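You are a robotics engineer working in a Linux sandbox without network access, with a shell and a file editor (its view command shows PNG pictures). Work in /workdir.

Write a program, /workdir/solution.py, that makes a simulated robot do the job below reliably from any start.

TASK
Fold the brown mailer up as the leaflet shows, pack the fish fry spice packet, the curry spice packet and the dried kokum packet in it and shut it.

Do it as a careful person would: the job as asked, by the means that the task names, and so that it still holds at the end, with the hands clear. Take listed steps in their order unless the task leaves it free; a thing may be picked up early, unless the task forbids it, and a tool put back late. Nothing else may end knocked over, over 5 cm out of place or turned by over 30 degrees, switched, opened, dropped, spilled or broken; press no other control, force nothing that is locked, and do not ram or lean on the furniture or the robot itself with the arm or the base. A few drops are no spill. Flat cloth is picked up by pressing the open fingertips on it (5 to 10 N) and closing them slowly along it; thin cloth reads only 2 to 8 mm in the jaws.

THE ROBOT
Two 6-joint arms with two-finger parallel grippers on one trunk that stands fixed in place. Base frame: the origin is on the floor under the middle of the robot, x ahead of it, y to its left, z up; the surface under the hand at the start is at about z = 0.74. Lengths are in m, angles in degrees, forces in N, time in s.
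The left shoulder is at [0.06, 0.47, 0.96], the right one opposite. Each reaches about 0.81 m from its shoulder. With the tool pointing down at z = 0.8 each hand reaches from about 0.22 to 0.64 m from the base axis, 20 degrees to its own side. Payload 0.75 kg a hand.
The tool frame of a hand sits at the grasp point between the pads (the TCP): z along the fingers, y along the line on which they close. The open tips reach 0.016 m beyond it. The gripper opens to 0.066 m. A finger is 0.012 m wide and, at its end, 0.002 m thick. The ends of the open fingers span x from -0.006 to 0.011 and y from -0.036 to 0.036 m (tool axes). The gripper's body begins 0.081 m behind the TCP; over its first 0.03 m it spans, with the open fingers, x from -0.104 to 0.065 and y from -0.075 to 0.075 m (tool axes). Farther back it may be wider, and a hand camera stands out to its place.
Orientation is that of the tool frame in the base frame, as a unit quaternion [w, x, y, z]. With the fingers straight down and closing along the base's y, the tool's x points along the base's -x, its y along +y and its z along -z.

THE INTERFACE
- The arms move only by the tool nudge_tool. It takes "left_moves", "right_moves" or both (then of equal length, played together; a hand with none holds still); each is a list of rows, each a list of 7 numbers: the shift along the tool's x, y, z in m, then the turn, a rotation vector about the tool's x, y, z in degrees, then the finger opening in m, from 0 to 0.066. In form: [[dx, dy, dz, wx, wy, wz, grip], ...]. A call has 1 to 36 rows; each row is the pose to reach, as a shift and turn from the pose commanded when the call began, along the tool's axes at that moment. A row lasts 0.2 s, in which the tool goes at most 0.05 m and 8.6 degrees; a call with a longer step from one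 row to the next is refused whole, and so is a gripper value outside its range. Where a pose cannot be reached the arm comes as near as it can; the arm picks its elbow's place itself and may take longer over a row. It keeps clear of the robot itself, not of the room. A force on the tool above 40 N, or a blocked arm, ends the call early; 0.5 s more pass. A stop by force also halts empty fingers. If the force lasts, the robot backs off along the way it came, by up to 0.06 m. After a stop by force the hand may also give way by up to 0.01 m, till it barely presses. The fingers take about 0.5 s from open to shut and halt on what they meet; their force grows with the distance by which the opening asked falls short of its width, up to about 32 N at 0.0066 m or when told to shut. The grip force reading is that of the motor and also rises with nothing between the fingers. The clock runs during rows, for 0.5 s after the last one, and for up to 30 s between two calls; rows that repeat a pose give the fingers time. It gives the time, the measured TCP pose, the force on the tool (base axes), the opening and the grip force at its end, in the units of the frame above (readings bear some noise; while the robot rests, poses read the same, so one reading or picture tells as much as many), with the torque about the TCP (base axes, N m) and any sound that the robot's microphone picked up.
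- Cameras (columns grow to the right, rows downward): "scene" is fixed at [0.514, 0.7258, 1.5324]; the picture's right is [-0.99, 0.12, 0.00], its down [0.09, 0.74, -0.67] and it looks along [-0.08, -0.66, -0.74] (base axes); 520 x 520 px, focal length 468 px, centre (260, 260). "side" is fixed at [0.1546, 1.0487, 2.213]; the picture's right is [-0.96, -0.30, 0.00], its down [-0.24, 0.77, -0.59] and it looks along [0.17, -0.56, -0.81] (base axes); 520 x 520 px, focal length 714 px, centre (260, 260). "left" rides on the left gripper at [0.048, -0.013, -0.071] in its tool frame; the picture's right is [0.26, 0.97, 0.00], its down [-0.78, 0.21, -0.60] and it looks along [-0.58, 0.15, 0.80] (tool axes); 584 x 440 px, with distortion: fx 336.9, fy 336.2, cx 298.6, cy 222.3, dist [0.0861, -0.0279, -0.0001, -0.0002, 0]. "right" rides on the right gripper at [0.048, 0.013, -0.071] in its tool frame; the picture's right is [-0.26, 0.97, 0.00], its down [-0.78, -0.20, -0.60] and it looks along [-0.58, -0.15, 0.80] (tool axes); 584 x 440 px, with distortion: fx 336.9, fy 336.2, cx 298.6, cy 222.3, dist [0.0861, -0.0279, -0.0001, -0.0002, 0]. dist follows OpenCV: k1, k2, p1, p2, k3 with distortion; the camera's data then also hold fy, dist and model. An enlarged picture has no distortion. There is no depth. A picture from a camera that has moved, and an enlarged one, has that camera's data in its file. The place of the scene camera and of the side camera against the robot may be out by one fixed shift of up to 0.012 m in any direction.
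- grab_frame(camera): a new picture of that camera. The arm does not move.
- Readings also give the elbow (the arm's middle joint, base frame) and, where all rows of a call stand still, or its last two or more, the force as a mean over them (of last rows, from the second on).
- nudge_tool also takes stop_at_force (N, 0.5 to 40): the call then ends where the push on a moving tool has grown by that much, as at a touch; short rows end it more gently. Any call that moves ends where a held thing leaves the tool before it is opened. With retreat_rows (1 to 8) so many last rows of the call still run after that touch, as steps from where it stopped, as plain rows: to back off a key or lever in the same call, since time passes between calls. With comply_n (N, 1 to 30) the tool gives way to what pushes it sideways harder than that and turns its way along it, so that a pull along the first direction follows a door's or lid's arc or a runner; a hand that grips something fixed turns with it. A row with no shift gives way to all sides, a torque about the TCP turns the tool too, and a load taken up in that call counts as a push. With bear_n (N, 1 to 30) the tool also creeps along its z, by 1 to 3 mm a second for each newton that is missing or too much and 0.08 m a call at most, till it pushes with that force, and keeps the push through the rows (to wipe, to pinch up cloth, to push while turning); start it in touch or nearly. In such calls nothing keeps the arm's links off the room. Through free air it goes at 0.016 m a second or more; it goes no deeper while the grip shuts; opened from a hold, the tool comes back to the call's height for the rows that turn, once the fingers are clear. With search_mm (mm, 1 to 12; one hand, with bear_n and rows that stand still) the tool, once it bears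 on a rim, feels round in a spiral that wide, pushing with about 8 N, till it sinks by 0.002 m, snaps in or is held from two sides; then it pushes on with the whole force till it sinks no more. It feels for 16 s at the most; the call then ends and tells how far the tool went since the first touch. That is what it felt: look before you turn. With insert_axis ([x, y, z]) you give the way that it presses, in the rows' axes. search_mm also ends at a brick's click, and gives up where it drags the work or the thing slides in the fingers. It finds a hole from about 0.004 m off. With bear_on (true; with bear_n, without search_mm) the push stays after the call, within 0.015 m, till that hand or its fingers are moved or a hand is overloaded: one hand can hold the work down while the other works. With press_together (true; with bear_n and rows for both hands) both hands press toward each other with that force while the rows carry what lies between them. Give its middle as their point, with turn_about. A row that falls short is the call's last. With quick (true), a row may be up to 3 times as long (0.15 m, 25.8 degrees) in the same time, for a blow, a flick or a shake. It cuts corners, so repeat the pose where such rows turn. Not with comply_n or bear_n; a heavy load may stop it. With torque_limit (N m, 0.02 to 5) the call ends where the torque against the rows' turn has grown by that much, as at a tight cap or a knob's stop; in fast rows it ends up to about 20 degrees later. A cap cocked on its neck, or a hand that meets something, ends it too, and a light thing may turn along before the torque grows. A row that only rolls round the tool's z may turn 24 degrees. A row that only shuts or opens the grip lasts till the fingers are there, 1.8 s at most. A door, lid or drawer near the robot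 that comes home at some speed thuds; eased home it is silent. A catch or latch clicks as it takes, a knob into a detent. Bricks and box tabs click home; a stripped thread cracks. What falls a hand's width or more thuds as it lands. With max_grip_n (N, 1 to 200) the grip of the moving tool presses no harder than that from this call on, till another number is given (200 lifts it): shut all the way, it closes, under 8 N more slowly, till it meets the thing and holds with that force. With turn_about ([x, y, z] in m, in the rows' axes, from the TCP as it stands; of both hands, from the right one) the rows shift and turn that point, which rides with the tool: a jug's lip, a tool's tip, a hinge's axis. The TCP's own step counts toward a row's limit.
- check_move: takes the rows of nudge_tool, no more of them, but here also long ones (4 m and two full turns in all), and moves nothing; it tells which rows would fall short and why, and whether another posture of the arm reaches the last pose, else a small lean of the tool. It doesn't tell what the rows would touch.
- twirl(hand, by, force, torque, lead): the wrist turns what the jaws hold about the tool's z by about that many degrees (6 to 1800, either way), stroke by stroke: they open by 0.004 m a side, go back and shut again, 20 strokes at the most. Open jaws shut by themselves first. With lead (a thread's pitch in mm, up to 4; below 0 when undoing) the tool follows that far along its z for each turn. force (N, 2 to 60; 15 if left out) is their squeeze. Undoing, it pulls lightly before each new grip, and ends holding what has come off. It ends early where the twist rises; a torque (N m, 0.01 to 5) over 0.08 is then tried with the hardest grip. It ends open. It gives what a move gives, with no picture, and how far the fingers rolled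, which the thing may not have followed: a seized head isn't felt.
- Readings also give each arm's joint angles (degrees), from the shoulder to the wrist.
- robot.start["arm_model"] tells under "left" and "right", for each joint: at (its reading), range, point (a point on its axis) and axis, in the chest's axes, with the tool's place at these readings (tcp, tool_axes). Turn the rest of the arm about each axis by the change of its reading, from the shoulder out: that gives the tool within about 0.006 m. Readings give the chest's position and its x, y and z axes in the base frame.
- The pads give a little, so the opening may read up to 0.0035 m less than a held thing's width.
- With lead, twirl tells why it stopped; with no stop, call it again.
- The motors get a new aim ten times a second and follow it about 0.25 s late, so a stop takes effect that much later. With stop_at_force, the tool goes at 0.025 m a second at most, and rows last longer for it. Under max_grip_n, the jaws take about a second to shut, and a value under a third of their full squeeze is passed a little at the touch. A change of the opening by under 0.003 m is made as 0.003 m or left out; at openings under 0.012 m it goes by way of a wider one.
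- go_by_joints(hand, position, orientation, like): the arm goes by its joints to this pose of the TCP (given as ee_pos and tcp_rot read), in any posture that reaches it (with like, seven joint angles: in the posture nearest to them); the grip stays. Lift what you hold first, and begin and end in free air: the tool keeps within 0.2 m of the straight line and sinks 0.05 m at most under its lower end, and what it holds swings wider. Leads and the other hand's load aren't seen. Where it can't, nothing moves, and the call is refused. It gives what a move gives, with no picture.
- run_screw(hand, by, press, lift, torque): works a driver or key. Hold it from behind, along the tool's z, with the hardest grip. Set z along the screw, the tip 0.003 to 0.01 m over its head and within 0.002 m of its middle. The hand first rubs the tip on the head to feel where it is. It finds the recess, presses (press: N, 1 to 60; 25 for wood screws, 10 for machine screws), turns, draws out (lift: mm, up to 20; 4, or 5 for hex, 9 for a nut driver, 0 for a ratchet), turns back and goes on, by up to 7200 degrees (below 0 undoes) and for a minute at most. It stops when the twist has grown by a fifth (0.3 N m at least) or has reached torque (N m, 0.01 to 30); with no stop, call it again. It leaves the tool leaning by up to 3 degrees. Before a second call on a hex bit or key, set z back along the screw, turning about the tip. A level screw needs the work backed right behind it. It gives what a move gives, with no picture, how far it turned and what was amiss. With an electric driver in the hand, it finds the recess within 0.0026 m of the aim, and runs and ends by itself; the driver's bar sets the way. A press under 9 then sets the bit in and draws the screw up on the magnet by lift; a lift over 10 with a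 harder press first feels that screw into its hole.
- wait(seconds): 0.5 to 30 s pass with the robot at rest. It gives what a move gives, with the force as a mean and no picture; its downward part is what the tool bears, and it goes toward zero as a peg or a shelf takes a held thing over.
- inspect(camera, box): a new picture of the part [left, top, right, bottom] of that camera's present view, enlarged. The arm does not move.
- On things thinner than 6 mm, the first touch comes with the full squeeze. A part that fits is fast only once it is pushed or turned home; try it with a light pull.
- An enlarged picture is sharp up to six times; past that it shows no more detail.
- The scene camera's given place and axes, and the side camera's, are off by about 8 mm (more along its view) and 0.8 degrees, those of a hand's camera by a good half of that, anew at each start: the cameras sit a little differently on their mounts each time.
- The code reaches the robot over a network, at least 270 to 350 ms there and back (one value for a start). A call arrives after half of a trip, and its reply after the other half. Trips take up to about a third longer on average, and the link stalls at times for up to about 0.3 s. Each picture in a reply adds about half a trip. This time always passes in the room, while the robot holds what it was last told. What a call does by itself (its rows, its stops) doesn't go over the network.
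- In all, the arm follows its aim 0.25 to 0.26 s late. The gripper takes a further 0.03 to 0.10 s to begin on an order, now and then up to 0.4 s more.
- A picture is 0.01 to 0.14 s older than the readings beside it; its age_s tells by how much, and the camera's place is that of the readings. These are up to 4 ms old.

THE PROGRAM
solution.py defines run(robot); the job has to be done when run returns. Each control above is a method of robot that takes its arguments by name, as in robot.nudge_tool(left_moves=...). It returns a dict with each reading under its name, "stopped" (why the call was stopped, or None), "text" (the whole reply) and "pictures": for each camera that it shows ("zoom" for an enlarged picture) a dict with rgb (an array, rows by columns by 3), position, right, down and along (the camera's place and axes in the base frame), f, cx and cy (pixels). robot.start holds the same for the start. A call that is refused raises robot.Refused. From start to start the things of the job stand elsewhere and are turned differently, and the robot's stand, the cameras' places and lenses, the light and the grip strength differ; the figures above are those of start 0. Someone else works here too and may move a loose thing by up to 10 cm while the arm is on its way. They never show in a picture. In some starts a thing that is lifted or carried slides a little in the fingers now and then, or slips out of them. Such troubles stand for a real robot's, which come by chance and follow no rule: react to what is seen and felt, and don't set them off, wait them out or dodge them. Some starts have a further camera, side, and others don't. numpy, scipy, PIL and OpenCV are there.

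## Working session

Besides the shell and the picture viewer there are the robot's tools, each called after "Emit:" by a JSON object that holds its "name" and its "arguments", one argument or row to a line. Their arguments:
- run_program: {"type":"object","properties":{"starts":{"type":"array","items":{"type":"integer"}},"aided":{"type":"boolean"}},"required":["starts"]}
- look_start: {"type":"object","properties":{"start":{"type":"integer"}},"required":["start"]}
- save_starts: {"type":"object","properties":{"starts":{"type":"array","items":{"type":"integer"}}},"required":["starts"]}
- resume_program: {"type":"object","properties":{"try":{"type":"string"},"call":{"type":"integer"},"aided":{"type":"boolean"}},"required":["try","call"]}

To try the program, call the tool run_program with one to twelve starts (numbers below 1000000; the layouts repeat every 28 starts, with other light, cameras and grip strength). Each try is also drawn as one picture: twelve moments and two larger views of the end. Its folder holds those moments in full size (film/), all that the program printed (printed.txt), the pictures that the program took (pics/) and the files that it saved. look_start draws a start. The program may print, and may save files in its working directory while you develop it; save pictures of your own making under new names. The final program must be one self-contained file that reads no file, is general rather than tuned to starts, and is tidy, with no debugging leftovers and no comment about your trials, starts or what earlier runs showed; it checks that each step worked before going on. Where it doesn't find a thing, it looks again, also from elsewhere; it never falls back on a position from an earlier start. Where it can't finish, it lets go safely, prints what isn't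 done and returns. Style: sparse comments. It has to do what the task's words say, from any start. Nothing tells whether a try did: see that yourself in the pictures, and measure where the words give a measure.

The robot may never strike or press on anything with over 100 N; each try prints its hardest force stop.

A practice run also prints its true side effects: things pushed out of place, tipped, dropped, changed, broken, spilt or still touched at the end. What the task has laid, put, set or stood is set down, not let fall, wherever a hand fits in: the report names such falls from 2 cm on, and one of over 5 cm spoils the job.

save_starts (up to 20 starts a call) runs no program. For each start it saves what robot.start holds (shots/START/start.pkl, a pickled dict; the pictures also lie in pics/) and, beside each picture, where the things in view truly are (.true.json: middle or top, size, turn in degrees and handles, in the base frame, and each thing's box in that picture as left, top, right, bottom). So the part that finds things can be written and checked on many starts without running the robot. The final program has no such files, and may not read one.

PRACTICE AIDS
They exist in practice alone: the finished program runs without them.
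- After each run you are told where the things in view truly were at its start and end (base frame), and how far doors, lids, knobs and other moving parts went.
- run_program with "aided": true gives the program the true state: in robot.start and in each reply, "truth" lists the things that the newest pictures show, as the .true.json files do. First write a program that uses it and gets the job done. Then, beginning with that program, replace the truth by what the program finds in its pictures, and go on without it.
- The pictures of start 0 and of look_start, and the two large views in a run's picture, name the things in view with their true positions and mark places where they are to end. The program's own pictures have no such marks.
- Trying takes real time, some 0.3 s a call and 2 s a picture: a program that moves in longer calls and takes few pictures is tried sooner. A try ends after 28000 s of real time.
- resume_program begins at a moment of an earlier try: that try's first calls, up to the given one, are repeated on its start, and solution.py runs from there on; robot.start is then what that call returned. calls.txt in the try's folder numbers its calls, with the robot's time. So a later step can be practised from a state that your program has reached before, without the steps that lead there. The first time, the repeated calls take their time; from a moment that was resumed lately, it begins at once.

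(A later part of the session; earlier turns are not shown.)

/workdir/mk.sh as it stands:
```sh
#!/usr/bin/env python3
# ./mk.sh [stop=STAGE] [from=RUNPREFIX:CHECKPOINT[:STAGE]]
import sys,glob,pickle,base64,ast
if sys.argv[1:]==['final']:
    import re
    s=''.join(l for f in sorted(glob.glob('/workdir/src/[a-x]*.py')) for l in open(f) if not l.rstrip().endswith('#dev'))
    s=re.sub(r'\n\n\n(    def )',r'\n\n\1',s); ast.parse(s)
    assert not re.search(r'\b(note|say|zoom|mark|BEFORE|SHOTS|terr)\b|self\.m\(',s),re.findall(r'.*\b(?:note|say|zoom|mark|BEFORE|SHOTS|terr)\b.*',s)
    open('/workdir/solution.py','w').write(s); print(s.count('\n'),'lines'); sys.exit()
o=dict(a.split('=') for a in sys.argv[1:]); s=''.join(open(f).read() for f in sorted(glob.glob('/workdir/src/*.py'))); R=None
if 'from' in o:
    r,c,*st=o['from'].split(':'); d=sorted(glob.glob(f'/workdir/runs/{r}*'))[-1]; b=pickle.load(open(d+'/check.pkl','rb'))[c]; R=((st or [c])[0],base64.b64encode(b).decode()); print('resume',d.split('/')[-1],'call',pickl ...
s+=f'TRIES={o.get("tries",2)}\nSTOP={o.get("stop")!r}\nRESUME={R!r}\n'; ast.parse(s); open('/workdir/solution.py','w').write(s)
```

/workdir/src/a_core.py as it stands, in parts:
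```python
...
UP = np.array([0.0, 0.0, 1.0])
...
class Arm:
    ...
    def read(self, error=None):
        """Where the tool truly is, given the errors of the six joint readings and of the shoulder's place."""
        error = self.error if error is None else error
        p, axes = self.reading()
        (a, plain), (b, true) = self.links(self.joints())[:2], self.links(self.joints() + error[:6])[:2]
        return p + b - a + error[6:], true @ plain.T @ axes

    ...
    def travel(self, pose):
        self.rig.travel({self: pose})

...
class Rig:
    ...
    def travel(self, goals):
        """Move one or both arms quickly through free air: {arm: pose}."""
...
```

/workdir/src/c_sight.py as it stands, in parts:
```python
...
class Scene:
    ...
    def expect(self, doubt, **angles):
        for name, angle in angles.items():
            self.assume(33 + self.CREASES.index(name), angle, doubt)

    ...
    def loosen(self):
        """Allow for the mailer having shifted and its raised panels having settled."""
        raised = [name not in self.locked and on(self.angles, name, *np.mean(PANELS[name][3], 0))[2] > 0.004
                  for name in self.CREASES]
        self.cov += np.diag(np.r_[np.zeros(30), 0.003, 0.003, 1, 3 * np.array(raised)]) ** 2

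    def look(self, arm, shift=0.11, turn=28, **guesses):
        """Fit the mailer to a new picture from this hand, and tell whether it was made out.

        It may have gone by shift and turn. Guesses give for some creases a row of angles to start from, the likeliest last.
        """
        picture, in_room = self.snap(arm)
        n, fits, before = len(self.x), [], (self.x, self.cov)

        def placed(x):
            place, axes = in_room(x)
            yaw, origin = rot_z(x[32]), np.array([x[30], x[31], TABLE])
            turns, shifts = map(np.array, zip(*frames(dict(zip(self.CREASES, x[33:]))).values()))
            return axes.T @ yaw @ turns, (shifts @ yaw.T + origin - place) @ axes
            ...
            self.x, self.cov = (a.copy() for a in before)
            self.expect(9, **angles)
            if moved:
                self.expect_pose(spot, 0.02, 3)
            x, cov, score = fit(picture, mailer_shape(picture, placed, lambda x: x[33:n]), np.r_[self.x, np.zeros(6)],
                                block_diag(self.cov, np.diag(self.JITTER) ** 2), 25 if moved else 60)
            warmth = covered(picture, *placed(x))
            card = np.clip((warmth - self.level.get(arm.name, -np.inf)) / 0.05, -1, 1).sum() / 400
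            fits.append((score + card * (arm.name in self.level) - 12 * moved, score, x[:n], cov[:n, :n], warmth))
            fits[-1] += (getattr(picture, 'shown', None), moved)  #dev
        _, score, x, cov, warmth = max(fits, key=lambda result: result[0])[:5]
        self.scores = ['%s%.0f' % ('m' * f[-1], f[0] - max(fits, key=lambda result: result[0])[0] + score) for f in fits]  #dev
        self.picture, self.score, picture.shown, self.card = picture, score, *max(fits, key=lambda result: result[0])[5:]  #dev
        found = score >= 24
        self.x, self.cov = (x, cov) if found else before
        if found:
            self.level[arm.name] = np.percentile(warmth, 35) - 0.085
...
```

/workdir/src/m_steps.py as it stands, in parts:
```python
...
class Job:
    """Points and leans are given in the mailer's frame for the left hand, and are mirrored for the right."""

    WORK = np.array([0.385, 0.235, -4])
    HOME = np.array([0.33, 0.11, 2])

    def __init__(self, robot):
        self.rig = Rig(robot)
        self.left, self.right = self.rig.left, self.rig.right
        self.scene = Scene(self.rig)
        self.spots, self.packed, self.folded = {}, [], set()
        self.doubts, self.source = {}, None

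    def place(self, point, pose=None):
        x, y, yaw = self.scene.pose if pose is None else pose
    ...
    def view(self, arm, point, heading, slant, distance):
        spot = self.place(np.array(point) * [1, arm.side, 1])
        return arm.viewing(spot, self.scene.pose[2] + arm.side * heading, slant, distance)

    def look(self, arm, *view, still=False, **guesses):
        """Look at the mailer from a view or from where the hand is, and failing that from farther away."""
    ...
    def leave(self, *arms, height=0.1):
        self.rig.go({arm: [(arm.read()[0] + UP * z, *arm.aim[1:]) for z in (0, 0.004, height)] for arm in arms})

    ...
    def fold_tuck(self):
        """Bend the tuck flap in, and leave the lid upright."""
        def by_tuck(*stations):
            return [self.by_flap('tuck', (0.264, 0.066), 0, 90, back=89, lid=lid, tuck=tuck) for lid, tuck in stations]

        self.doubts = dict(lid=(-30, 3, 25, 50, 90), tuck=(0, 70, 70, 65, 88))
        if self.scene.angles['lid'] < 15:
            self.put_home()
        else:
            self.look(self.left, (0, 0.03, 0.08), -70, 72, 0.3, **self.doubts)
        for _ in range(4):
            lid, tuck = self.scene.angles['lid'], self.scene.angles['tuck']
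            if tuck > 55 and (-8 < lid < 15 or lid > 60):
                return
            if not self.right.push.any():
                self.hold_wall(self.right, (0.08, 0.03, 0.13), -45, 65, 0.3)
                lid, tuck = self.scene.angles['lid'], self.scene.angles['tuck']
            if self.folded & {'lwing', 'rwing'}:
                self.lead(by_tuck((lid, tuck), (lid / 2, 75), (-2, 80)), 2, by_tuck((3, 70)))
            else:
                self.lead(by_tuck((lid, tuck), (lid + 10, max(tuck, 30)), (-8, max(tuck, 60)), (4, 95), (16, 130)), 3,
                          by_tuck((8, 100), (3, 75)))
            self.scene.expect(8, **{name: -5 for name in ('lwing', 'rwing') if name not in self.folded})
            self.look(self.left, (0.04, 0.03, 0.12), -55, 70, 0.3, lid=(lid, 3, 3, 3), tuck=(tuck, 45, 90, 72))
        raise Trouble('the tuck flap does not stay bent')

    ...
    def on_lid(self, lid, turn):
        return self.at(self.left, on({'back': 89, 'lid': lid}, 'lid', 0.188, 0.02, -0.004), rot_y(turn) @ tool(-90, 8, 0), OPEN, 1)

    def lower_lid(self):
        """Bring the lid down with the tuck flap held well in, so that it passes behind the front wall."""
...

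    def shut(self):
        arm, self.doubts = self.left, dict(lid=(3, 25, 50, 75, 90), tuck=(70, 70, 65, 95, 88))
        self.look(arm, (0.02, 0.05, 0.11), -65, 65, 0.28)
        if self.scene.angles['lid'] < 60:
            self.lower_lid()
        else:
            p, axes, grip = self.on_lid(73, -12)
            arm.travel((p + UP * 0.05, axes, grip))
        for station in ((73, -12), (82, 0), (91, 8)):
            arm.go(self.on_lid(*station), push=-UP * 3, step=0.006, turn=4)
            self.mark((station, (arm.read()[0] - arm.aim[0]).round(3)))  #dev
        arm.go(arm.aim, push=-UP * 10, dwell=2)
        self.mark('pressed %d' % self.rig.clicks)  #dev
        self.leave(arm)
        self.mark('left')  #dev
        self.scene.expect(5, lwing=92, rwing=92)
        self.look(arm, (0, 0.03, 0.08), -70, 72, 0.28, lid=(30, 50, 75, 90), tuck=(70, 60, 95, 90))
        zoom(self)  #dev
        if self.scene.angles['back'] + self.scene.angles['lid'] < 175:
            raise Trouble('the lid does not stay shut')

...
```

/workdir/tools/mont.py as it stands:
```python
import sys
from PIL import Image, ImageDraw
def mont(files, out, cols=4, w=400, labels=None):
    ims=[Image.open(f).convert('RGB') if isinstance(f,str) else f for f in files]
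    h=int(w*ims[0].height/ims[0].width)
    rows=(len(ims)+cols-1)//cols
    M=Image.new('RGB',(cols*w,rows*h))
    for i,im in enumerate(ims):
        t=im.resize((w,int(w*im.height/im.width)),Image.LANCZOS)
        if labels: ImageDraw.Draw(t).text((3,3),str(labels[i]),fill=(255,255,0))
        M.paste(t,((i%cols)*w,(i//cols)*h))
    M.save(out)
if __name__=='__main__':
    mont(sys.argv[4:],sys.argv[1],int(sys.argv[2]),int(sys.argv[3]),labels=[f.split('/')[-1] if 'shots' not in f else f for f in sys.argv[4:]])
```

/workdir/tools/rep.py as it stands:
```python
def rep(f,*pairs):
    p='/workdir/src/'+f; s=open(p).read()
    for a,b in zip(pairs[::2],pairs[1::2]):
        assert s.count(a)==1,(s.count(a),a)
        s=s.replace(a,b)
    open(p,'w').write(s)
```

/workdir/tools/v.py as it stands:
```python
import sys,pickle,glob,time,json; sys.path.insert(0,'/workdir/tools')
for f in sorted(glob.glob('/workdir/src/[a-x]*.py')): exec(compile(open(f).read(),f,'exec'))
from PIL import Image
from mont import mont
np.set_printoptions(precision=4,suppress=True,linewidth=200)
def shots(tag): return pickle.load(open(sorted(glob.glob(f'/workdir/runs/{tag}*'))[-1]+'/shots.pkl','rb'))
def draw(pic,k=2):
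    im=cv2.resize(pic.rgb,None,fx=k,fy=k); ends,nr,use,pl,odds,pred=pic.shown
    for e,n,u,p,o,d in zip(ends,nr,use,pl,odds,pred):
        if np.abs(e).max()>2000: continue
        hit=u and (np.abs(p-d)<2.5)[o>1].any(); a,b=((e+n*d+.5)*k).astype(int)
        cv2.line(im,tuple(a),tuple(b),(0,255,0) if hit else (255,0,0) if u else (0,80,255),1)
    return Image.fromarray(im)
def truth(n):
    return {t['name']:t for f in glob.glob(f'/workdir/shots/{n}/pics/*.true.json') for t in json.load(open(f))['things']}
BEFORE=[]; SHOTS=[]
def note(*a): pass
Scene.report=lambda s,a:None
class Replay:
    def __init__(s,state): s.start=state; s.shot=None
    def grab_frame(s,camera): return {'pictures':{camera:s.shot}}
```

View /workdir/view/m1.png

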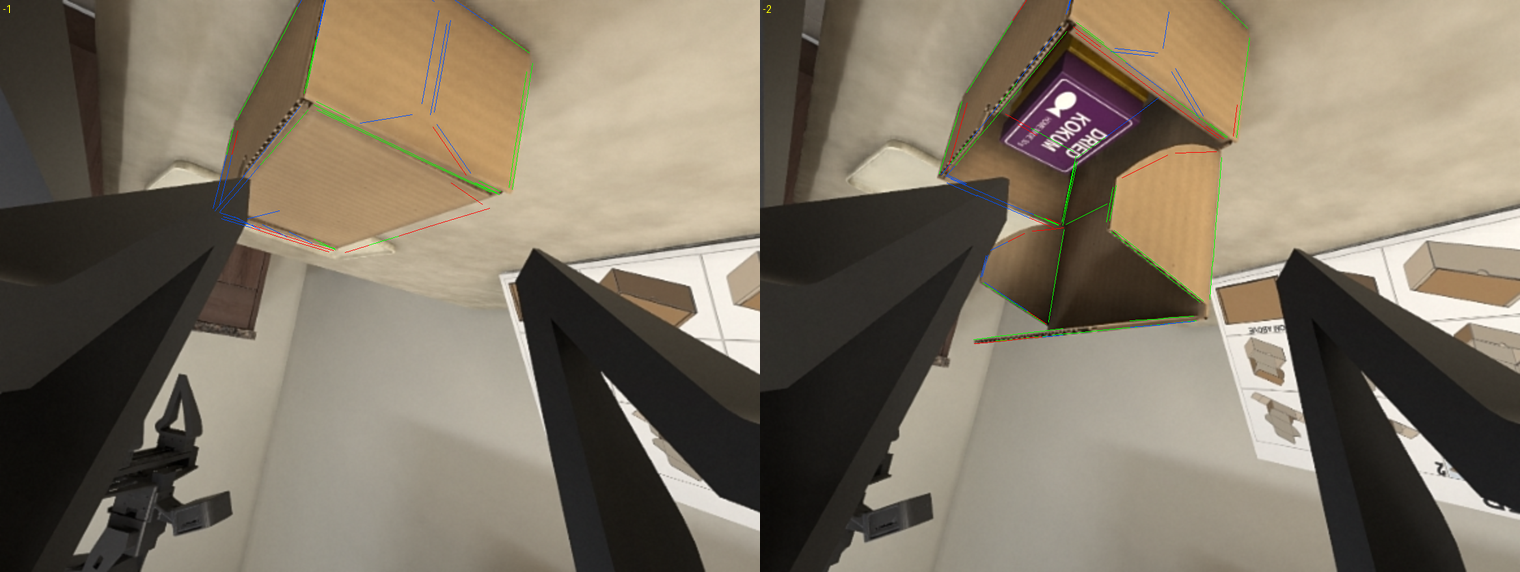

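```bash
cd /workdir && cat > /tmp/e1.py <<'E'
exec(open('/workdir/tools/rep.py').read())
rep('c_sight.py',"def look(self, arm, shift=0.11, turn=28, **guesses):","def look(self, arm, shift=0.11, turn=28, trust=0, **guesses):")
rep('c_sight.py',"""        It may have gone by shift and turn. Guesses give for some creases a row of angles to start from, the likeliest last.
""","""        It may have gone by shift and turn. Guesses give for some creases a row of angles to start from;
        the last of them is the likeliest, and is favoured by trust.
""")
rep('c_sight.py',"""            fits.append((score + card * (arm.name in self.level) - 12 * moved, score, x[:n], cov[:n, :n], warmth))""",
"""            odds = card * (arm.name in self.level) - 12 * moved + trust * (angles is starts[-1])
            fits.append((score + odds, score, x[:n], cov[:n, :n], warmth))""")
E
python3 /tmp/e1.py; cp src/m_steps.py /tmp/m_steps.keep; cat > /tmp/e1.py <<'E'
exec(open('/workdir/tools/rep.py').read())
rep('m_steps.py',"""            self.lower_lid()
""","""            self.lower_lid()
            self.leave(arm); self.views()
            p, axes, grip = self.on_lid(73, -12)
            arm.travel((p + UP * 0.05, axes, grip))
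""")
rep('m_steps.py',"""        self.mark('left')  #dev
""","""        self.mark('left'); self.views()  #dev
""")
rep('m_steps.py',"""    def shut(self):
""","""    def views(self):
        keep = self.scene.x.copy(), self.scene.cov.copy()
        for v in (((0, 0.03, 0.07), -55, 55, 0.28), ((-0.015, 0.01, 0.07), -65, 62, 0.3), ((-0.02, 0.0, 0.06), -55, 68, 0.33),
                  ((-0.01, 0.02, 0.06), -85, 60, 0.3), ((0, 0.02, 0.06), -100, 60, 0.3), ((-0.02, 0, 0.06), -40, 60, 0.3)):
            self.left.travel(self.view(self.left, *v)); self.scene.expect(5, lwing=92, rwing=92); self.scene.loosen()
            self.scene.look(self.left, lid=(30, 50, 75, 90), tuck=(70, 60, 95, 90))
            self.scene.x, self.scene.cov = keep[0].copy(), keep[1].copy()

    def shut(self):
""")
E
python3 /tmp/e1.py; ./mk.sh tries=0 from=073_start20:right_wing; cp /tmp/m_steps.keep src/m_steps.py
```

```text
resume 073_start20 call 314
```

Emit:
{"name": "resume_program", "arguments": {
  "try": "073_start20",
  "call": 314,
  "aided": true
}}

```text
start 20: the program ran to its end; ended at 731 s after 54 calls; force stops 0; side effects: none; picture: runs/077_start20/film.png
truly, at the start (base frame, m): brown mailer middle [0.38, 0.21, 0.741], turned -78.0 degrees; fish fry spice packet middle [0.288, -0.203, 0.752], turned -95.0 degrees; brown mailer inside top [0.384, 0.21, 0.743], turned -78.0 degrees; curry spice packet middle [0.382, -0.217, 0.752], turned -102.0 degrees; dried kokum packet middle [0.476, -0.23, 0.752], turned -96.0 degrees; narrow parcel tray middle [0.382, -0.217, 0.745], turned -98.0 degrees; brown mailer front wall middle [0.294, 0.192, 0.741], turned to -0.0 degrees (shut 90.0, open 0.0); brown mailer back wall middle [0.466, 0.228,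 0.741], turned to -0.0 degrees (shut 90.0, open 0.0); brown mailer right outer wall middle [0.409, 0.073, 0.741], turned to -0.0 degrees (shut 90.0, open 0.0); brown mailer right front ear middle [0.32, 0.072, 0.741], turned to -0.0 degrees (shut 90.0, open 0.0); brown mailer right back ear middle [0.49, 0.107, 0.741], turned to 0.0 degrees (shut 90.0, open 0.0); brown mailer left outer wall middle [0.352, 0.347, 0.741], turned to -0.0 degrees (shut 90.0, open 0.0); brown mailer left front ear middle [0.27, 0.312, 0.741], turned to -0.0 degrees (shut 90.0, open 0.0); brown mailer right wall top middle [0.417, 0.034, 0.741], turned to 0.0 degrees (shut 90.0, open 0.0); brown mailer left back ear middle [0.44, 0.347, 0.741], turned to 0.0 degrees (shut 90.0, open 0.0); brown mailer right inner wall middle [0.425, -0.005, 0.741], turned to 0.0 degrees (shut 90.0, open 0.0)
truly, at the end (base frame, m): brown mailer middle [0.373, 0.089, 0.741], turned -99.0 degrees; fish fry spice packet middle [0.373, 0.092, 0.751], turned -97.0 degrees; brown mailer inside top [0.377, 0.088, 0.743], turned -99.0 degrees; curry spice packet middle [0.369, 0.087, 0.767], turned -98.0 degrees; dried kokum packet middle [0.367, 0.086, 0.783], turned -98.0 degrees; brown mailer left lid wing middle [0.393, 0.177, 0.848], turned to 93.2 degrees (shut 90.0, open 0.0); brown mailer left wall top middle [0.389, 0.188, 0.814], turned to 93.9 degrees (shut 90.0, open 0.0); brown mailer left front ear middle [0.36, 0.192, 0.777], turned to 89.5 degrees (shut 90.0, open 0.0); brown mailer left outer wall middle [0.389, 0.191, 0.778], turned to 89.6 degrees (shut 90.0, open 0.0); brown mailer left inner wall middle [0.388, 0.184, 0.778], turned to 85.5 degrees (shut 90.0, open 0.0); brown mailer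 tuck flap middle [0.35, 0.093, 0.9], turned to 75.3 degrees (shut 90.0, open 0.0); brown mailer front wall middle [0.322, 0.097, 0.778], turned to 89.5 degrees (shut 90.0, open 0.0); brown mailer lid middle [0.402, 0.084, 0.86], turned to 23.6 degrees (shut 90.0, open 0.0); narrow parcel tray middle [0.382, -0.217, 0.745], turned -98.0 degrees; brown mailer right lid wing middle [0.364, -0.002, 0.848], turned to 92.7 degrees (shut 90.0, open 0.0); brown mailer back wall middle [0.423, 0.081, 0.778], turned to 90.7 degrees (shut 90.0, open 0.0)
truly, parts that move: brown mailer front wall turns from 90 (shut) to 0 (open) degrees: -0 at the start, -0 to 89.5 on the way, 89.5 at the end; brown mailer back wall turns from 90 (shut) to 0 (open) degrees: -0 at the start, -0 to 91.1 on the way, 90.7 at the end; brown mailer right outer wall turns from 90 (shut) to 0 (open) degrees: -0 at the start, -0 to 89.6 on the way, 89.6 at the end; brown mailer right front ear turns from 90 (shut) to 0 (open) degrees: -0 at the start, -0 to 89.5 on the way, 89.5 at the end; brown mailer right back ear turns from 90 (shut) to 0 (open) degrees: 0 at the start, 0 to 89.5 on the way, 89.5 at the end; brown mailer left outer wall turns from 90 (shut) to 0 (open) degrees: -0 at the start, -0 to 89.7 on the way, 89.6 at the end; brown mailer left front ear turns from 90 (shut) to 0 (open) degrees: -0 at the start, -0 to 89.5 on the way, 89.5 at the end; brown mailer right wall top turns from 90 (shut) to 0 (open) degrees: 0 at the start, 0 to 94.8 on the way, 93.6 at the end
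TROUBLE the lid does not stay shut
FAILED Trouble('the lid does not stay shut')
```

```bash
cd /workdir && sed -E 's/ (lfe|lbe|lout|ltop|lin|rfe|rbe|rout|rtop|rin|front|lwing|rwing)=[-0-9()?]+//g' runs/077_start20/notes.txt | grep look | cut -c1-150; python3 - <<'E'
exec(open('/workdir/tools/v.py').read())
S=[s for s in shots('077_start20') if s['cam']=='left']
mont([Image.fromarray(s['pic']['rgb']) for s in S[1:13]],'/workdir/view/m1.png',6,260,[str(s['n']) for s in S[1:13]])
E
```

```text
319 look r 114/m100 3 4 1.5 back=90(90) tuck=75(75)
328 look l 105/m77 3 1 1.5 back=90(90) tuck=72(75)
336 look l 93/53/62/63/m63/m30/m29/m54 4 2 0.2 back=90(91) lid=26(24) tuck=70(75)
338 look l 98/25/24/26/m82/m11/m14/m8 3 2 0.1 back=90(91) lid=26(24) tuck=72(75)
340 look l 83/77/45/47/m71/m28/m29/m32 2 2 0.4 back=90(91) lid=25(24) tuck=71(75)
342 look l 72/50/59/58/m58/m23/m31/m45 2 3 0.6 back=90(91) lid=27(24) tuck=73(75)
344 look l 57/17/29/42/m43/m43/m14/m23 2 5 0.5 back=90(91) lid=25(24) tuck=72(75)
346 look l 76/45/13/42/m-1/m-10/m-11/m-32 2 3 0.6 back=90(91) lid=25(24) tuck=73(75)
354 look l -24/-45/-41/-40/m84/m25/m14/m15 4 1 0.4 back=90 lid=26(24) tuck=72(75)
356 look l -55/-48/-56/-42/m103/m41/m48/m34 3 3 -0.1 back=90 lid=26(24) tuck=72(75)
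358 look l -18/-15/-22/-23/m84/m53/m57/m61 3 1 1.8 back=90 lid=25(24) tuck=71(75)
360 look l -45/-37/-27/-26/m109/m66/m76/m77 3 2 0.3 back=90 lid=26(24) tuck=72(75)
362 look l -59/-64/-64/-52/m77/m29/m64/m61 2 3 0.7 back=90 lid=26(24) tuck=68(75)
364 look l 7/1/-3/-2/m106/m75/m77/m73 3 3 0.3 back=90 lid=26(24) tuck=73(75)
366 look l -45/-53/-45/-42/m100/m58/m64/m62 2 2 0.2 back=90(91) lid=27(24) tuck=71(75)
```

View /workdir/view/m1.png

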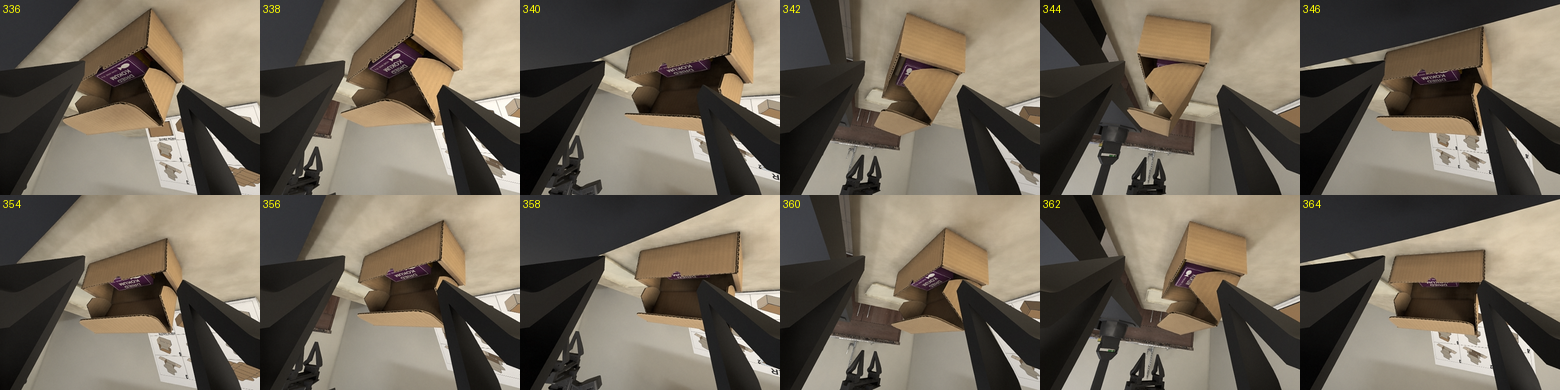

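```bash
cd /workdir && python3 - <<'E'
s=open('/tmp/e1.py').read(); a=s.index("rep('m_steps.py',\"\"\"            self.lower_lid()"); b=s.index("rep('m_steps.py',\"\"\"        self.mark('left')")
exec(s[:a]+s[b:])
E
./mk.sh tries=0 from=073_start20:right_wing; cp /tmp/m_steps.keep src/m_steps.py
```

```text
resume 073_start20 call 314
```

Emit:
{"name": "resume_program", "arguments": {
  "try": "073_start20",
  "call": 314,
  "aided": true
}}

```text
start 20: the program ran to its end; ended at 707 s after 45 calls; force stops 0; side effects: none; picture: runs/078_start20/film.png
truly, at the start (base frame, m): brown mailer middle [0.38, 0.21, 0.741], turned -78.0 degrees; fish fry spice packet middle [0.288, -0.203, 0.752], turned -95.0 degrees; brown mailer inside top [0.384, 0.21, 0.743], turned -78.0 degrees; curry spice packet middle [0.382, -0.217, 0.752], turned -102.0 degrees; dried kokum packet middle [0.476, -0.23, 0.752], turned -96.0 degrees; narrow parcel tray middle [0.382, -0.217, 0.745], turned -98.0 degrees; brown mailer front wall middle [0.294, 0.192, 0.741], turned to -0.0 degrees (shut 90.0, open 0.0); brown mailer back wall middle [0.466, 0.228, 0.741], turned to -0.0 degrees (shut 90.0, open 0.0); brown mailer right outer wall middle [0.409, 0.073, 0.741], turned to -0.0 degrees (shut 90.0, open 0.0); brown mailer right front ear middle [0.32, 0.072, 0.741], turned to -0.0 degrees (shut 90.0, open 0.0); brown mailer right back ear middle [0.49, 0.107, 0.741], turned to 0.0 degrees (shut 90.0, open 0.0); brown mailer left outer wall middle [0.352, 0.347, 0.741], turned to -0.0 degrees (shut 90.0, open 0.0); brown mailer left front ear middle [0.27, 0.312, 0.741], turned to -0.0 degrees (shut 90.0, open 0.0); brown mailer right wall top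 middle [0.417, 0.034, 0.741], turned to 0.0 degrees (shut 90.0, open 0.0); brown mailer left back ear middle [0.44, 0.347, 0.741], turned to 0.0 degrees (shut 90.0, open 0.0); brown mailer right inner wall middle [0.425, -0.005, 0.741], turned to 0.0 degrees (shut 90.0, open 0.0)
truly, at the end (base frame, m): brown mailer middle [0.32, 0.11, 0.741], turned -89.0 degrees; fish fry spice packet middle [0.322, 0.113, 0.751], turned -87.0 degrees; curry spice packet middle [0.319, 0.109, 0.767], turned -87.0 degrees; dried kokum packet middle [0.318, 0.106, 0.783], turned -88.0 degrees; brown mailer left wall top middle [0.317, 0.21, 0.814], turned to 94.4 degrees (shut 90.0, open 0.0); narrow parcel tray middle [0.382, -0.217, 0.745], turned -98.0 degrees; brown mailer left outer wall middle [0.317, 0.214, 0.778], turned to 89.7 degrees (shut 90.0, open 0.0); brown mailer left lid wing middle [0.32, 0.201, 0.786], turned to 93.4 degrees (shut 90.0, open 0.0); brown mailer left front ear middle [0.288, 0.21, 0.777], turned to 89.5 degrees (shut 90.0, open 0.0); brown mailer left inner wall middle [0.317, 0.207, 0.778], turned to 85.0 degrees (shut 90.0, open 0.0); brown mailer right wall top middle [0.322, 0.01, 0.814], turned to 94.2 degrees (shut 90.0, open 0.0); brown mailer right outer wall middle [0.322, 0.007, 0.778], turned to 89.6 degrees (shut 90.0, open 0.0); brown mailer right inner wall middle [0.322, 0.014, 0.778], turned to 85.2 degrees (shut 90.0, open 0.0); brown mailer right lid wing middle [0.324, 0.02, 0.786], turned to 92.8 degrees (shut 90.0, open 0.0); brown mailer lid middle [0.32, 0.11, 0.812], turned to 91.4 degrees (shut 90.0, open 0.0); brown mailer front wall middle [0.268, 0.109, 0.778], turned to 89.3 degrees (shut 90.0, open 0.0)
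truly, parts that move: brown mailer front wall turns from 90 (shut) to 0 (open) degrees: -0 at the start, -0 to 89.5 on the way, 89.3 at the end; brown mailer back wall turns from 90 (shut) to 0 (open) degrees: -0 at the start, -0 to 91.1 on the way, 91 at the end; brown mailer right outer wall turns from 90 (shut) to 0 (open) degrees: -0 at the start, -0 to 89.7 on the way, 89.6 at the end; brown mailer right front ear turns from 90 (shut) to 0 (open) degrees: -0 at the start, -0 to 89.5 on the way, 89.5 at the end; brown mailer right back ear turns from 90 (shut) to 0 (open) degrees: 0 at the start, 0 to 89.5 on the way, 89.5 at the end; brown mailer left outer wall turns from 90 (shut) to 0 (open) degrees: -0 at the start, -0 to 89.7 on the way, 89.7 at the end; brown mailer left front ear turns from 90 (shut) to 0 (open) degrees: -0 at the start, -0 to 89.5 on the way, 89.5 at the end; brown mailer right wall top turns from 90 (shut) to 0 (open) degrees: 0 at the start, 0 to 94.8 on the way, 94.2 at the end
```

```bash
cd /workdir && sed -E 's/ (lfe|lbe|lout|ltop|lin|rfe|rbe|rout|rtop|rin|front|lwing|rwing)=[-0-9()?]+//g' runs/078_start20/notes.txt | grep look | cut -c1-150
```

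```text
319 look r 118/m102 3 3 1.5 back=90(90) tuck=75(75)
328 look l 98/m81 2 2 1.5 back=90(89) tuck=71(75)
340 look l 20/57/58/46/m2/m40/m48/m36 6 -1 1.1 back=90(91) lid=94(91) tuck=102(88)?
342 look l 20/41/54/57 2 1 0.9 back=90(91) lid=95(91) tuck=95(88)?
344 look l 18/9/60/47/m3/m4/m21/m29 3 1 1.3 back=90(91) lid=92(91) tuck=92(88)?
346 look l 31/33/51/29/m25/m12/m24/m37 0 -4 1.5 back=90(91) lid=72(91) tuck=100(88)?
348 look l 53/43/49/47/m44/m28/m62/m64 -0 3 0.6 back=90(91) lid=83(91) tuck=82(88)?
350 look l 16/20/48/46/m-27/m-22/m-4/m-13 1 3 0.2 back=90(91) lid=91(91) tuck=97(88)?
352 look l 9/3/27/35/m-19/m2/m6/m11 2 0 1.1 back=90(91) lid=96(91) tuck=81(88)
```

```bash
cd /workdir && cat > /tmp/e1.py <<'E'
exec(open('/workdir/tools/rep.py').read())
rep('m_steps.py',"self.look(arm, (0, 0.03, 0.08), -70, 72, 0.28, lid=(30, 50, 75, 90), tuck=(70, 60, 95, 90))","self.look(arm, *self.LID_VIEW, trust=15, lid=(25, 50, 75, 90), tuck=(72, 60, 95, 90))")
rep('m_steps.py',"self.look(self.left, (0, 0.03, 0.08), -70, 72, 0.3, **self.doubts)","self.look(self.left, *self.LID_VIEW, trust=10, **self.doubts)")
rep('m_steps.py',"""    HOME = np.array([0.33, 0.11, 2])
""","""    HOME = np.array([0.33, 0.11, 2])
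    LID_VIEW = (-0.02, 0.005, 0.065), -60, 65, 0.31
""")
E
python3 /tmp/e1.py; ./mk.sh tries=3; python3 tools/dry.py all 2>&1 | tail -32 | cut -c1-150 | sort | uniq -c | sort -rn | head -12; mkdir -p old/src_079; cp src/* old/src_079/
```

```text
      1 0 268 calls 605 s  25x LEAN right 3.5 -4.0 [0.35 0.01 0.82] {('front_wall', 1102, 'l', 'hands'): -3, ('right_latch', 1367, 'r', 'hands'): -1}
```

Emit:
{"name": "run_program", "arguments": {
  "starts": [0,5,7,13,17,18,21,22,23,24,26,27],
  "aided": true
}}

```text
start 0: the program ran to its end; ended at 657 s after 332 calls; force stops 0; side effects: none; picture: runs/079_start0/film.png
truly, at the start (base frame, m): brown mailer middle [0.381, 0.212, 0.741], turned -76.0 degrees; fish fry spice packet middle [0.361, -0.252, 0.752], turned -93.0 degrees; brown mailer inside top [0.385, 0.213, 0.743], turned -76.0 degrees; curry spice packet middle [0.455, -0.262, 0.752], turned -100.0 degrees; dried kokum packet middle [0.55, -0.271, 0.752], turned -94.0 degrees; brown mailer right front ear middle [0.327, 0.072, 0.741], turned to -0.0 degrees (shut 90.0, open 0.0); brown mailer right outer wall middle [0.416, 0.076, 0.741], turned to -0.0 degrees (shut 90.0, open 0.0); brown mailer front wall middle [0.296, 0.19, 0.741], turned to -0.0 degrees (shut 90.0, open 0.0); brown mailer right wall top middle [0.425, 0.038, 0.741], turned to 0.0 degrees (shut 90.0, open 0.0); brown mailer right inner wall middle [0.435, 0.0, 0.741], turned to 0.0 degrees (shut 90.0, open 0.0); brown mailer right back ear middle [0.495, 0.114, 0.741], turned to 0.0 degrees (shut 90.0, open 0.0); brown mailer back wall middle [0.466, 0.234, 0.741], turned to -0.0 degrees (shut 90.0, open 0.0); brown mailer left front ear middle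 [0.267, 0.309, 0.741], turned to -0.0 degrees (shut 90.0, open 0.0); brown mailer left outer wall middle [0.346, 0.347, 0.741], turned to -0.0 degrees (shut 90.0, open 0.0); brown mailer right lid wing middle [0.578, 0.14, 0.741], turned to 0.0 degrees (shut 90.0, open 0.0); brown mailer lid middle [0.55, 0.255, 0.741], turned to -0.0 degrees (shut 90.0, open 0.0)
truly, at the end (base frame, m): brown mailer middle [0.324, 0.111, 0.741], turned -90.0 degrees; brown mailer inside top [0.328, 0.111, 0.743], turned -90.0 degrees; curry spice packet middle [0.323, 0.106, 0.767], turned -89.0 degrees; dried kokum packet middle [0.322, 0.112, 0.783], turned -89.0 degrees; brown mailer left wall top middle [0.323, 0.211, 0.814], turned to 92.8 degrees (shut 90.0, open 0.0); brown mailer left outer wall middle [0.323, 0.214, 0.778], turned to 89.6 degrees (shut 90.0, open 0.0); brown mailer left front ear middle [0.294, 0.211, 0.777], turned to 89.5 degrees (shut 90.0, open 0.0); brown mailer left lid wing middle [0.326, 0.202, 0.786], turned to 91.2 degrees (shut 90.0, open 0.0); brown mailer left inner wall middle [0.323, 0.207, 0.779], turned to 86.6 degrees (shut 90.0, open 0.0); brown mailer left back ear middle [0.351, 0.211, 0.776], turned to 89.5 degrees (shut 90.0, open 0.0); brown mailer right wall top middle [0.324, 0.01, 0.814], turned to 93.7 degrees (shut 90.0, open 0.0); narrow parcel tray middle [0.455, -0.262, 0.745], turned -96.0 degrees; brown mailer right outer wall middle [0.324, 0.007, 0.778], turned to 89.6 degrees (shut 90.0, open 0.0); brown mailer right front ear middle [0.295, 0.01, 0.777], turned to 89.5 degrees (shut 90.0, open 0.0); brown mailer right inner wall middle [0.324, 0.014, 0.778], turned to 85.7 degrees (shut 90.0, open 0.0); brown mailer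 right lid wing middle [0.327, 0.02, 0.786], turned to 93.5 degrees (shut 90.0, open 0.0)
truly, parts that move: brown mailer right front ear turns from 90 (shut) to 0 (open) degrees: -0 at the start, -11 to 172 on the way, 89.5 at the end; brown mailer right outer wall turns from 90 (shut) to 0 (open) degrees: -0 at the start, -0 to 90.3 on the way, 89.6 at the end; brown mailer front wall turns from 90 (shut) to 0 (open) degrees: -0 at the start, -0 to 136.7 on the way, 89.3 at the end; brown mailer right wall top turns from 90 (shut) to 0 (open) degrees: 0 at the start, -0.2 to 99 on the way, 93.7 at the end; brown mailer right inner wall turns from 90 (shut) to 0 (open) degrees: 0 at the start, 0 to 111.2 on the way, 85.7 at the end; brown mailer right back ear turns from 90 (shut) to 0 (open) degrees: 0 at the start, -37.6 to 172 on the way, 89.5 at the end; brown mailer back wall turns from 90 (shut) to 0 (open) degrees: -0 at the start, -0 to 150.3 on the way, 91 at the end; brown mailer left front ear turns from 90 (shut) to 0 (open) degrees: -0 at the start, -3.7 to 172 on the way, 89.5 at the end

start 5: the program ran to its end; ended at 657 s after 334 calls; force stops 0; side effects: none; picture: runs/079_start5/film.png
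truly, at the start (base frame, m): brown mailer middle [0.388, 0.196, 0.741], turned -65.0 degrees; fish fry spice packet middle [0.463, -0.199, 0.752], turned -135.0 degrees; brown mailer inside top [0.391, 0.198, 0.743], turned -65.0 degrees; curry spice packet middle [0.526, -0.27, 0.752], turned -142.0 degrees; dried kokum packet middle [0.589, -0.34, 0.752], turned -136.0 degrees; brown mailer front wall middle [0.308, 0.159, 0.741], turned to -0.0 degrees (shut 90.0, open 0.0); brown mailer right front ear middle [0.362, 0.048, 0.741], turned to -0.0 degrees (shut 90.0, open 0.0); brown mailer right outer wall middle [0.447, 0.07, 0.741], turned to -0.0 degrees (shut 90.0, open 0.0); brown mailer right wall top middle [0.465, 0.033, 0.741], turned to 0.0 degrees (shut 90.0, open 0.0); brown mailer left front ear middle [0.257, 0.27, 0.741], turned to -0.0 degrees (shut 90.0, open 0.0); brown mailer back wall middle [0.467, 0.234, 0.741], turned to -0.0 degrees (shut 90.0, open 0.0); brown mailer right back ear middle [0.518, 0.122, 0.741], turned to 0.0 degrees (shut 90.0, open 0.0); brown mailer right inner wall middle [0.481, -0.002, 0.741], turned to 0.0 degrees (shut 90.0, open 0.0); brown mailer left outer wall middle [0.328, 0.323, 0.741], turned to -0.0 degrees (shut 90.0, open 0.0); brown mailer left back ear middle [0.413, 0.344, 0.741], turned to 0.0 degrees (shut 90.0, open 0.0); brown mailer left wall top middle [0.311, 0.359, 0.741], turned to 0.0 degrees (shut 90.0, open 0.0)
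truly, at the end (base frame, m): brown mailer middle [0.323, 0.104, 0.741], turned -92.0 degrees; fish fry spice packet middle [0.323, 0.108, 0.751], turned -91.0 degrees; brown mailer inside top [0.327, 0.104, 0.743], turned -92.0 degrees; dried kokum packet middle [0.321, 0.106, 0.783], turned -92.0 degrees; brown mailer left wall top middle [0.327, 0.204, 0.814], turned to 93.6 degrees (shut 90.0, open 0.0); brown mailer left outer wall middle [0.327, 0.208, 0.778], turned to 89.6 degrees (shut 90.0, open 0.0); brown mailer left front ear middle [0.298, 0.206, 0.777], turned to 89.5 degrees (shut 90.0, open 0.0); brown mailer left lid wing middle [0.329, 0.195, 0.786], turned to 91.5 degrees (shut 90.0, open 0.0); brown mailer left inner wall middle [0.327, 0.201, 0.778], turned to 85.8 degrees (shut 90.0, open 0.0); brown mailer left back ear middle [0.355, 0.203, 0.776], turned to 89.5 degrees (shut 90.0, open 0.0); brown mailer right wall top middle [0.319, 0.004, 0.814], turned to 94.0 degrees (shut 90.0, open 0.0); brown mailer right outer wall middle [0.318, 0.001, 0.778], turned to 89.6 degrees (shut 90.0, open 0.0); brown mailer right front ear middle [0.29, 0.005, 0.777], turned to 89.5 degrees (shut 90.0, open 0.0); brown mailer right inner wall middle [0.319, 0.008, 0.778], turned to 85.4 degrees (shut 90.0, open 0.0); brown mailer right lid wing middle [0.321, 0.014, 0.786], turned to 93.6 degrees (shut 90.0, open 0.0); brown mailer right back ear middle [0.347, 0.003, 0.776], turned to 89.5 degrees (shut 90.0, open 0.0)
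truly, parts that move: brown mailer front wall turns from 90 (shut) to 0 (open) degrees: -0 at the start, -0 to 141.2 on the way, 89.3 at the end; brown mailer right front ear turns from 90 (shut) to 0 (open) degrees: -0 at the start, -12.6 to 172 on the way, 89.5 at the end; brown mailer right outer wall turns from 90 (shut) to 0 (open) degrees: -0 at the start, -0.1 to 90.3 on the way, 89.6 at the end; brown mailer right wall top turns from 90 (shut) to 0 (open) degrees: 0 at the start, -0.3 to 98.9 on the way, 94 at the end; brown mailer left front ear turns from 90 (shut) to 0 (open) degrees: -0 at the start, -15.7 to 172 on the way, 89.5 at the end; brown mailer back wall turns from 90 (shut) to 0 (open) degrees: -0 at the start, -0.1 to 150.4 on the way, 91 at the end; brown mailer right back ear turns from 90 (shut) to 0 (open) degrees: 0 at the start, -40.5 to 172 on the way, 89.5 at the end; brown mailer right inner wall turns from 90 (shut) to 0 (open) degrees: 0 at the start, 0 to 110.2 on the way, 85.4 at the end

start 7: the program ran to its end; ended at 648 s after 323 calls; force stops 0; side effects: none; picture: runs/079_start7/film.png
truly, at the start (base frame, m): brown mailer middle [0.33, 0.129, 0.741], turned -64.0 degrees; fish fry spice packet middle [0.418, -0.326, 0.752], turned -93.0 degrees; brown mailer inside top [0.334, 0.131, 0.743], turned -64.0 degrees; curry spice packet middle [0.512, -0.336, 0.752], turned -100.0 degrees; dried kokum packet middle [0.606, -0.346, 0.752], turned -94.0 degrees; brown mailer right outer wall middle [0.392, 0.003, 0.741], turned to -0.0 degrees (shut 90.0, open 0.0); brown mailer right front ear middle [0.306, -0.019, 0.741], turned to -0.0 degrees (shut 90.0, open 0.0); brown mailer front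 wall middle [0.251, 0.09, 0.741], turned to -0.0 degrees (shut 90.0, open 0.0); narrow parcel tray middle [0.512, -0.336, 0.745], turned -96.0 degrees; brown mailer right wall top middle [0.409, -0.033, 0.741], turned to 0.0 degrees (shut 90.0, open 0.0); brown mailer right back ear middle [0.462, 0.056, 0.741], turned to 0.0 degrees (shut 90.0, open 0.0); brown mailer back wall middle [0.41, 0.167, 0.741], turned to -0.0 degrees (shut 90.0, open 0.0); brown mailer right inner wall middle [0.426, -0.068, 0.741], turned to 0.0 degrees (shut 90.0, open 0.0); brown mailer right lid wing middle [0.538, 0.098, 0.741], turned to 0.0 degrees (shut 90.0, open 0.0); brown mailer lid middle [0.487, 0.205, 0.741], turned to -0.0 degrees (shut 90.0, open 0.0); brown mailer left front ear middle [0.199, 0.201, 0.741], turned to -0.0 degrees (shut 90.0, open 0.0)
truly, at the end (base frame, m): brown mailer middle [0.317, 0.109, 0.741], turned -90.0 degrees; fish fry spice packet middle [0.315, 0.116, 0.751], turned -87.0 degrees; brown mailer inside top [0.321, 0.109, 0.743], turned -90.0 degrees; curry spice packet middle [0.316, 0.111, 0.767], turned -90.0 degrees; dried kokum packet middle [0.315, 0.111, 0.783], turned -90.0 degrees; brown mailer left wall top middle [0.316, 0.209, 0.814], turned to 93.4 degrees (shut 90.0, open 0.0); brown mailer left outer wall middle [0.316, 0.212, 0.778], turned to 89.6 degrees (shut 90.0, open 0.0); brown mailer left front ear middle [0.287, 0.209, 0.777], turned to 89.5 degrees (shut 90.0, open 0.0); brown mailer left lid wing middle [0.318, 0.199, 0.786], turned to 94.3 degrees (shut 90.0, open 0.0); brown mailer left inner wall middle [0.316, 0.205, 0.778], turned to 86.0 degrees (shut 90.0, open 0.0); brown mailer left back ear middle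 [0.344, 0.209, 0.776], turned to 89.5 degrees (shut 90.0, open 0.0); brown mailer right wall top middle [0.317, 0.009, 0.814], turned to 93.6 degrees (shut 90.0, open 0.0); brown mailer right outer wall middle [0.317, 0.005, 0.778], turned to 89.6 degrees (shut 90.0, open 0.0); brown mailer right front ear middle [0.288, 0.009, 0.777], turned to 89.5 degrees (shut 90.0, open 0.0); brown mailer right inner wall middle [0.317, 0.013, 0.778], turned to 85.8 degrees (shut 90.0, open 0.0); brown mailer right lid wing middle [0.32, 0.018, 0.786], turned to 92.8 degrees (shut 90.0, open 0.0)
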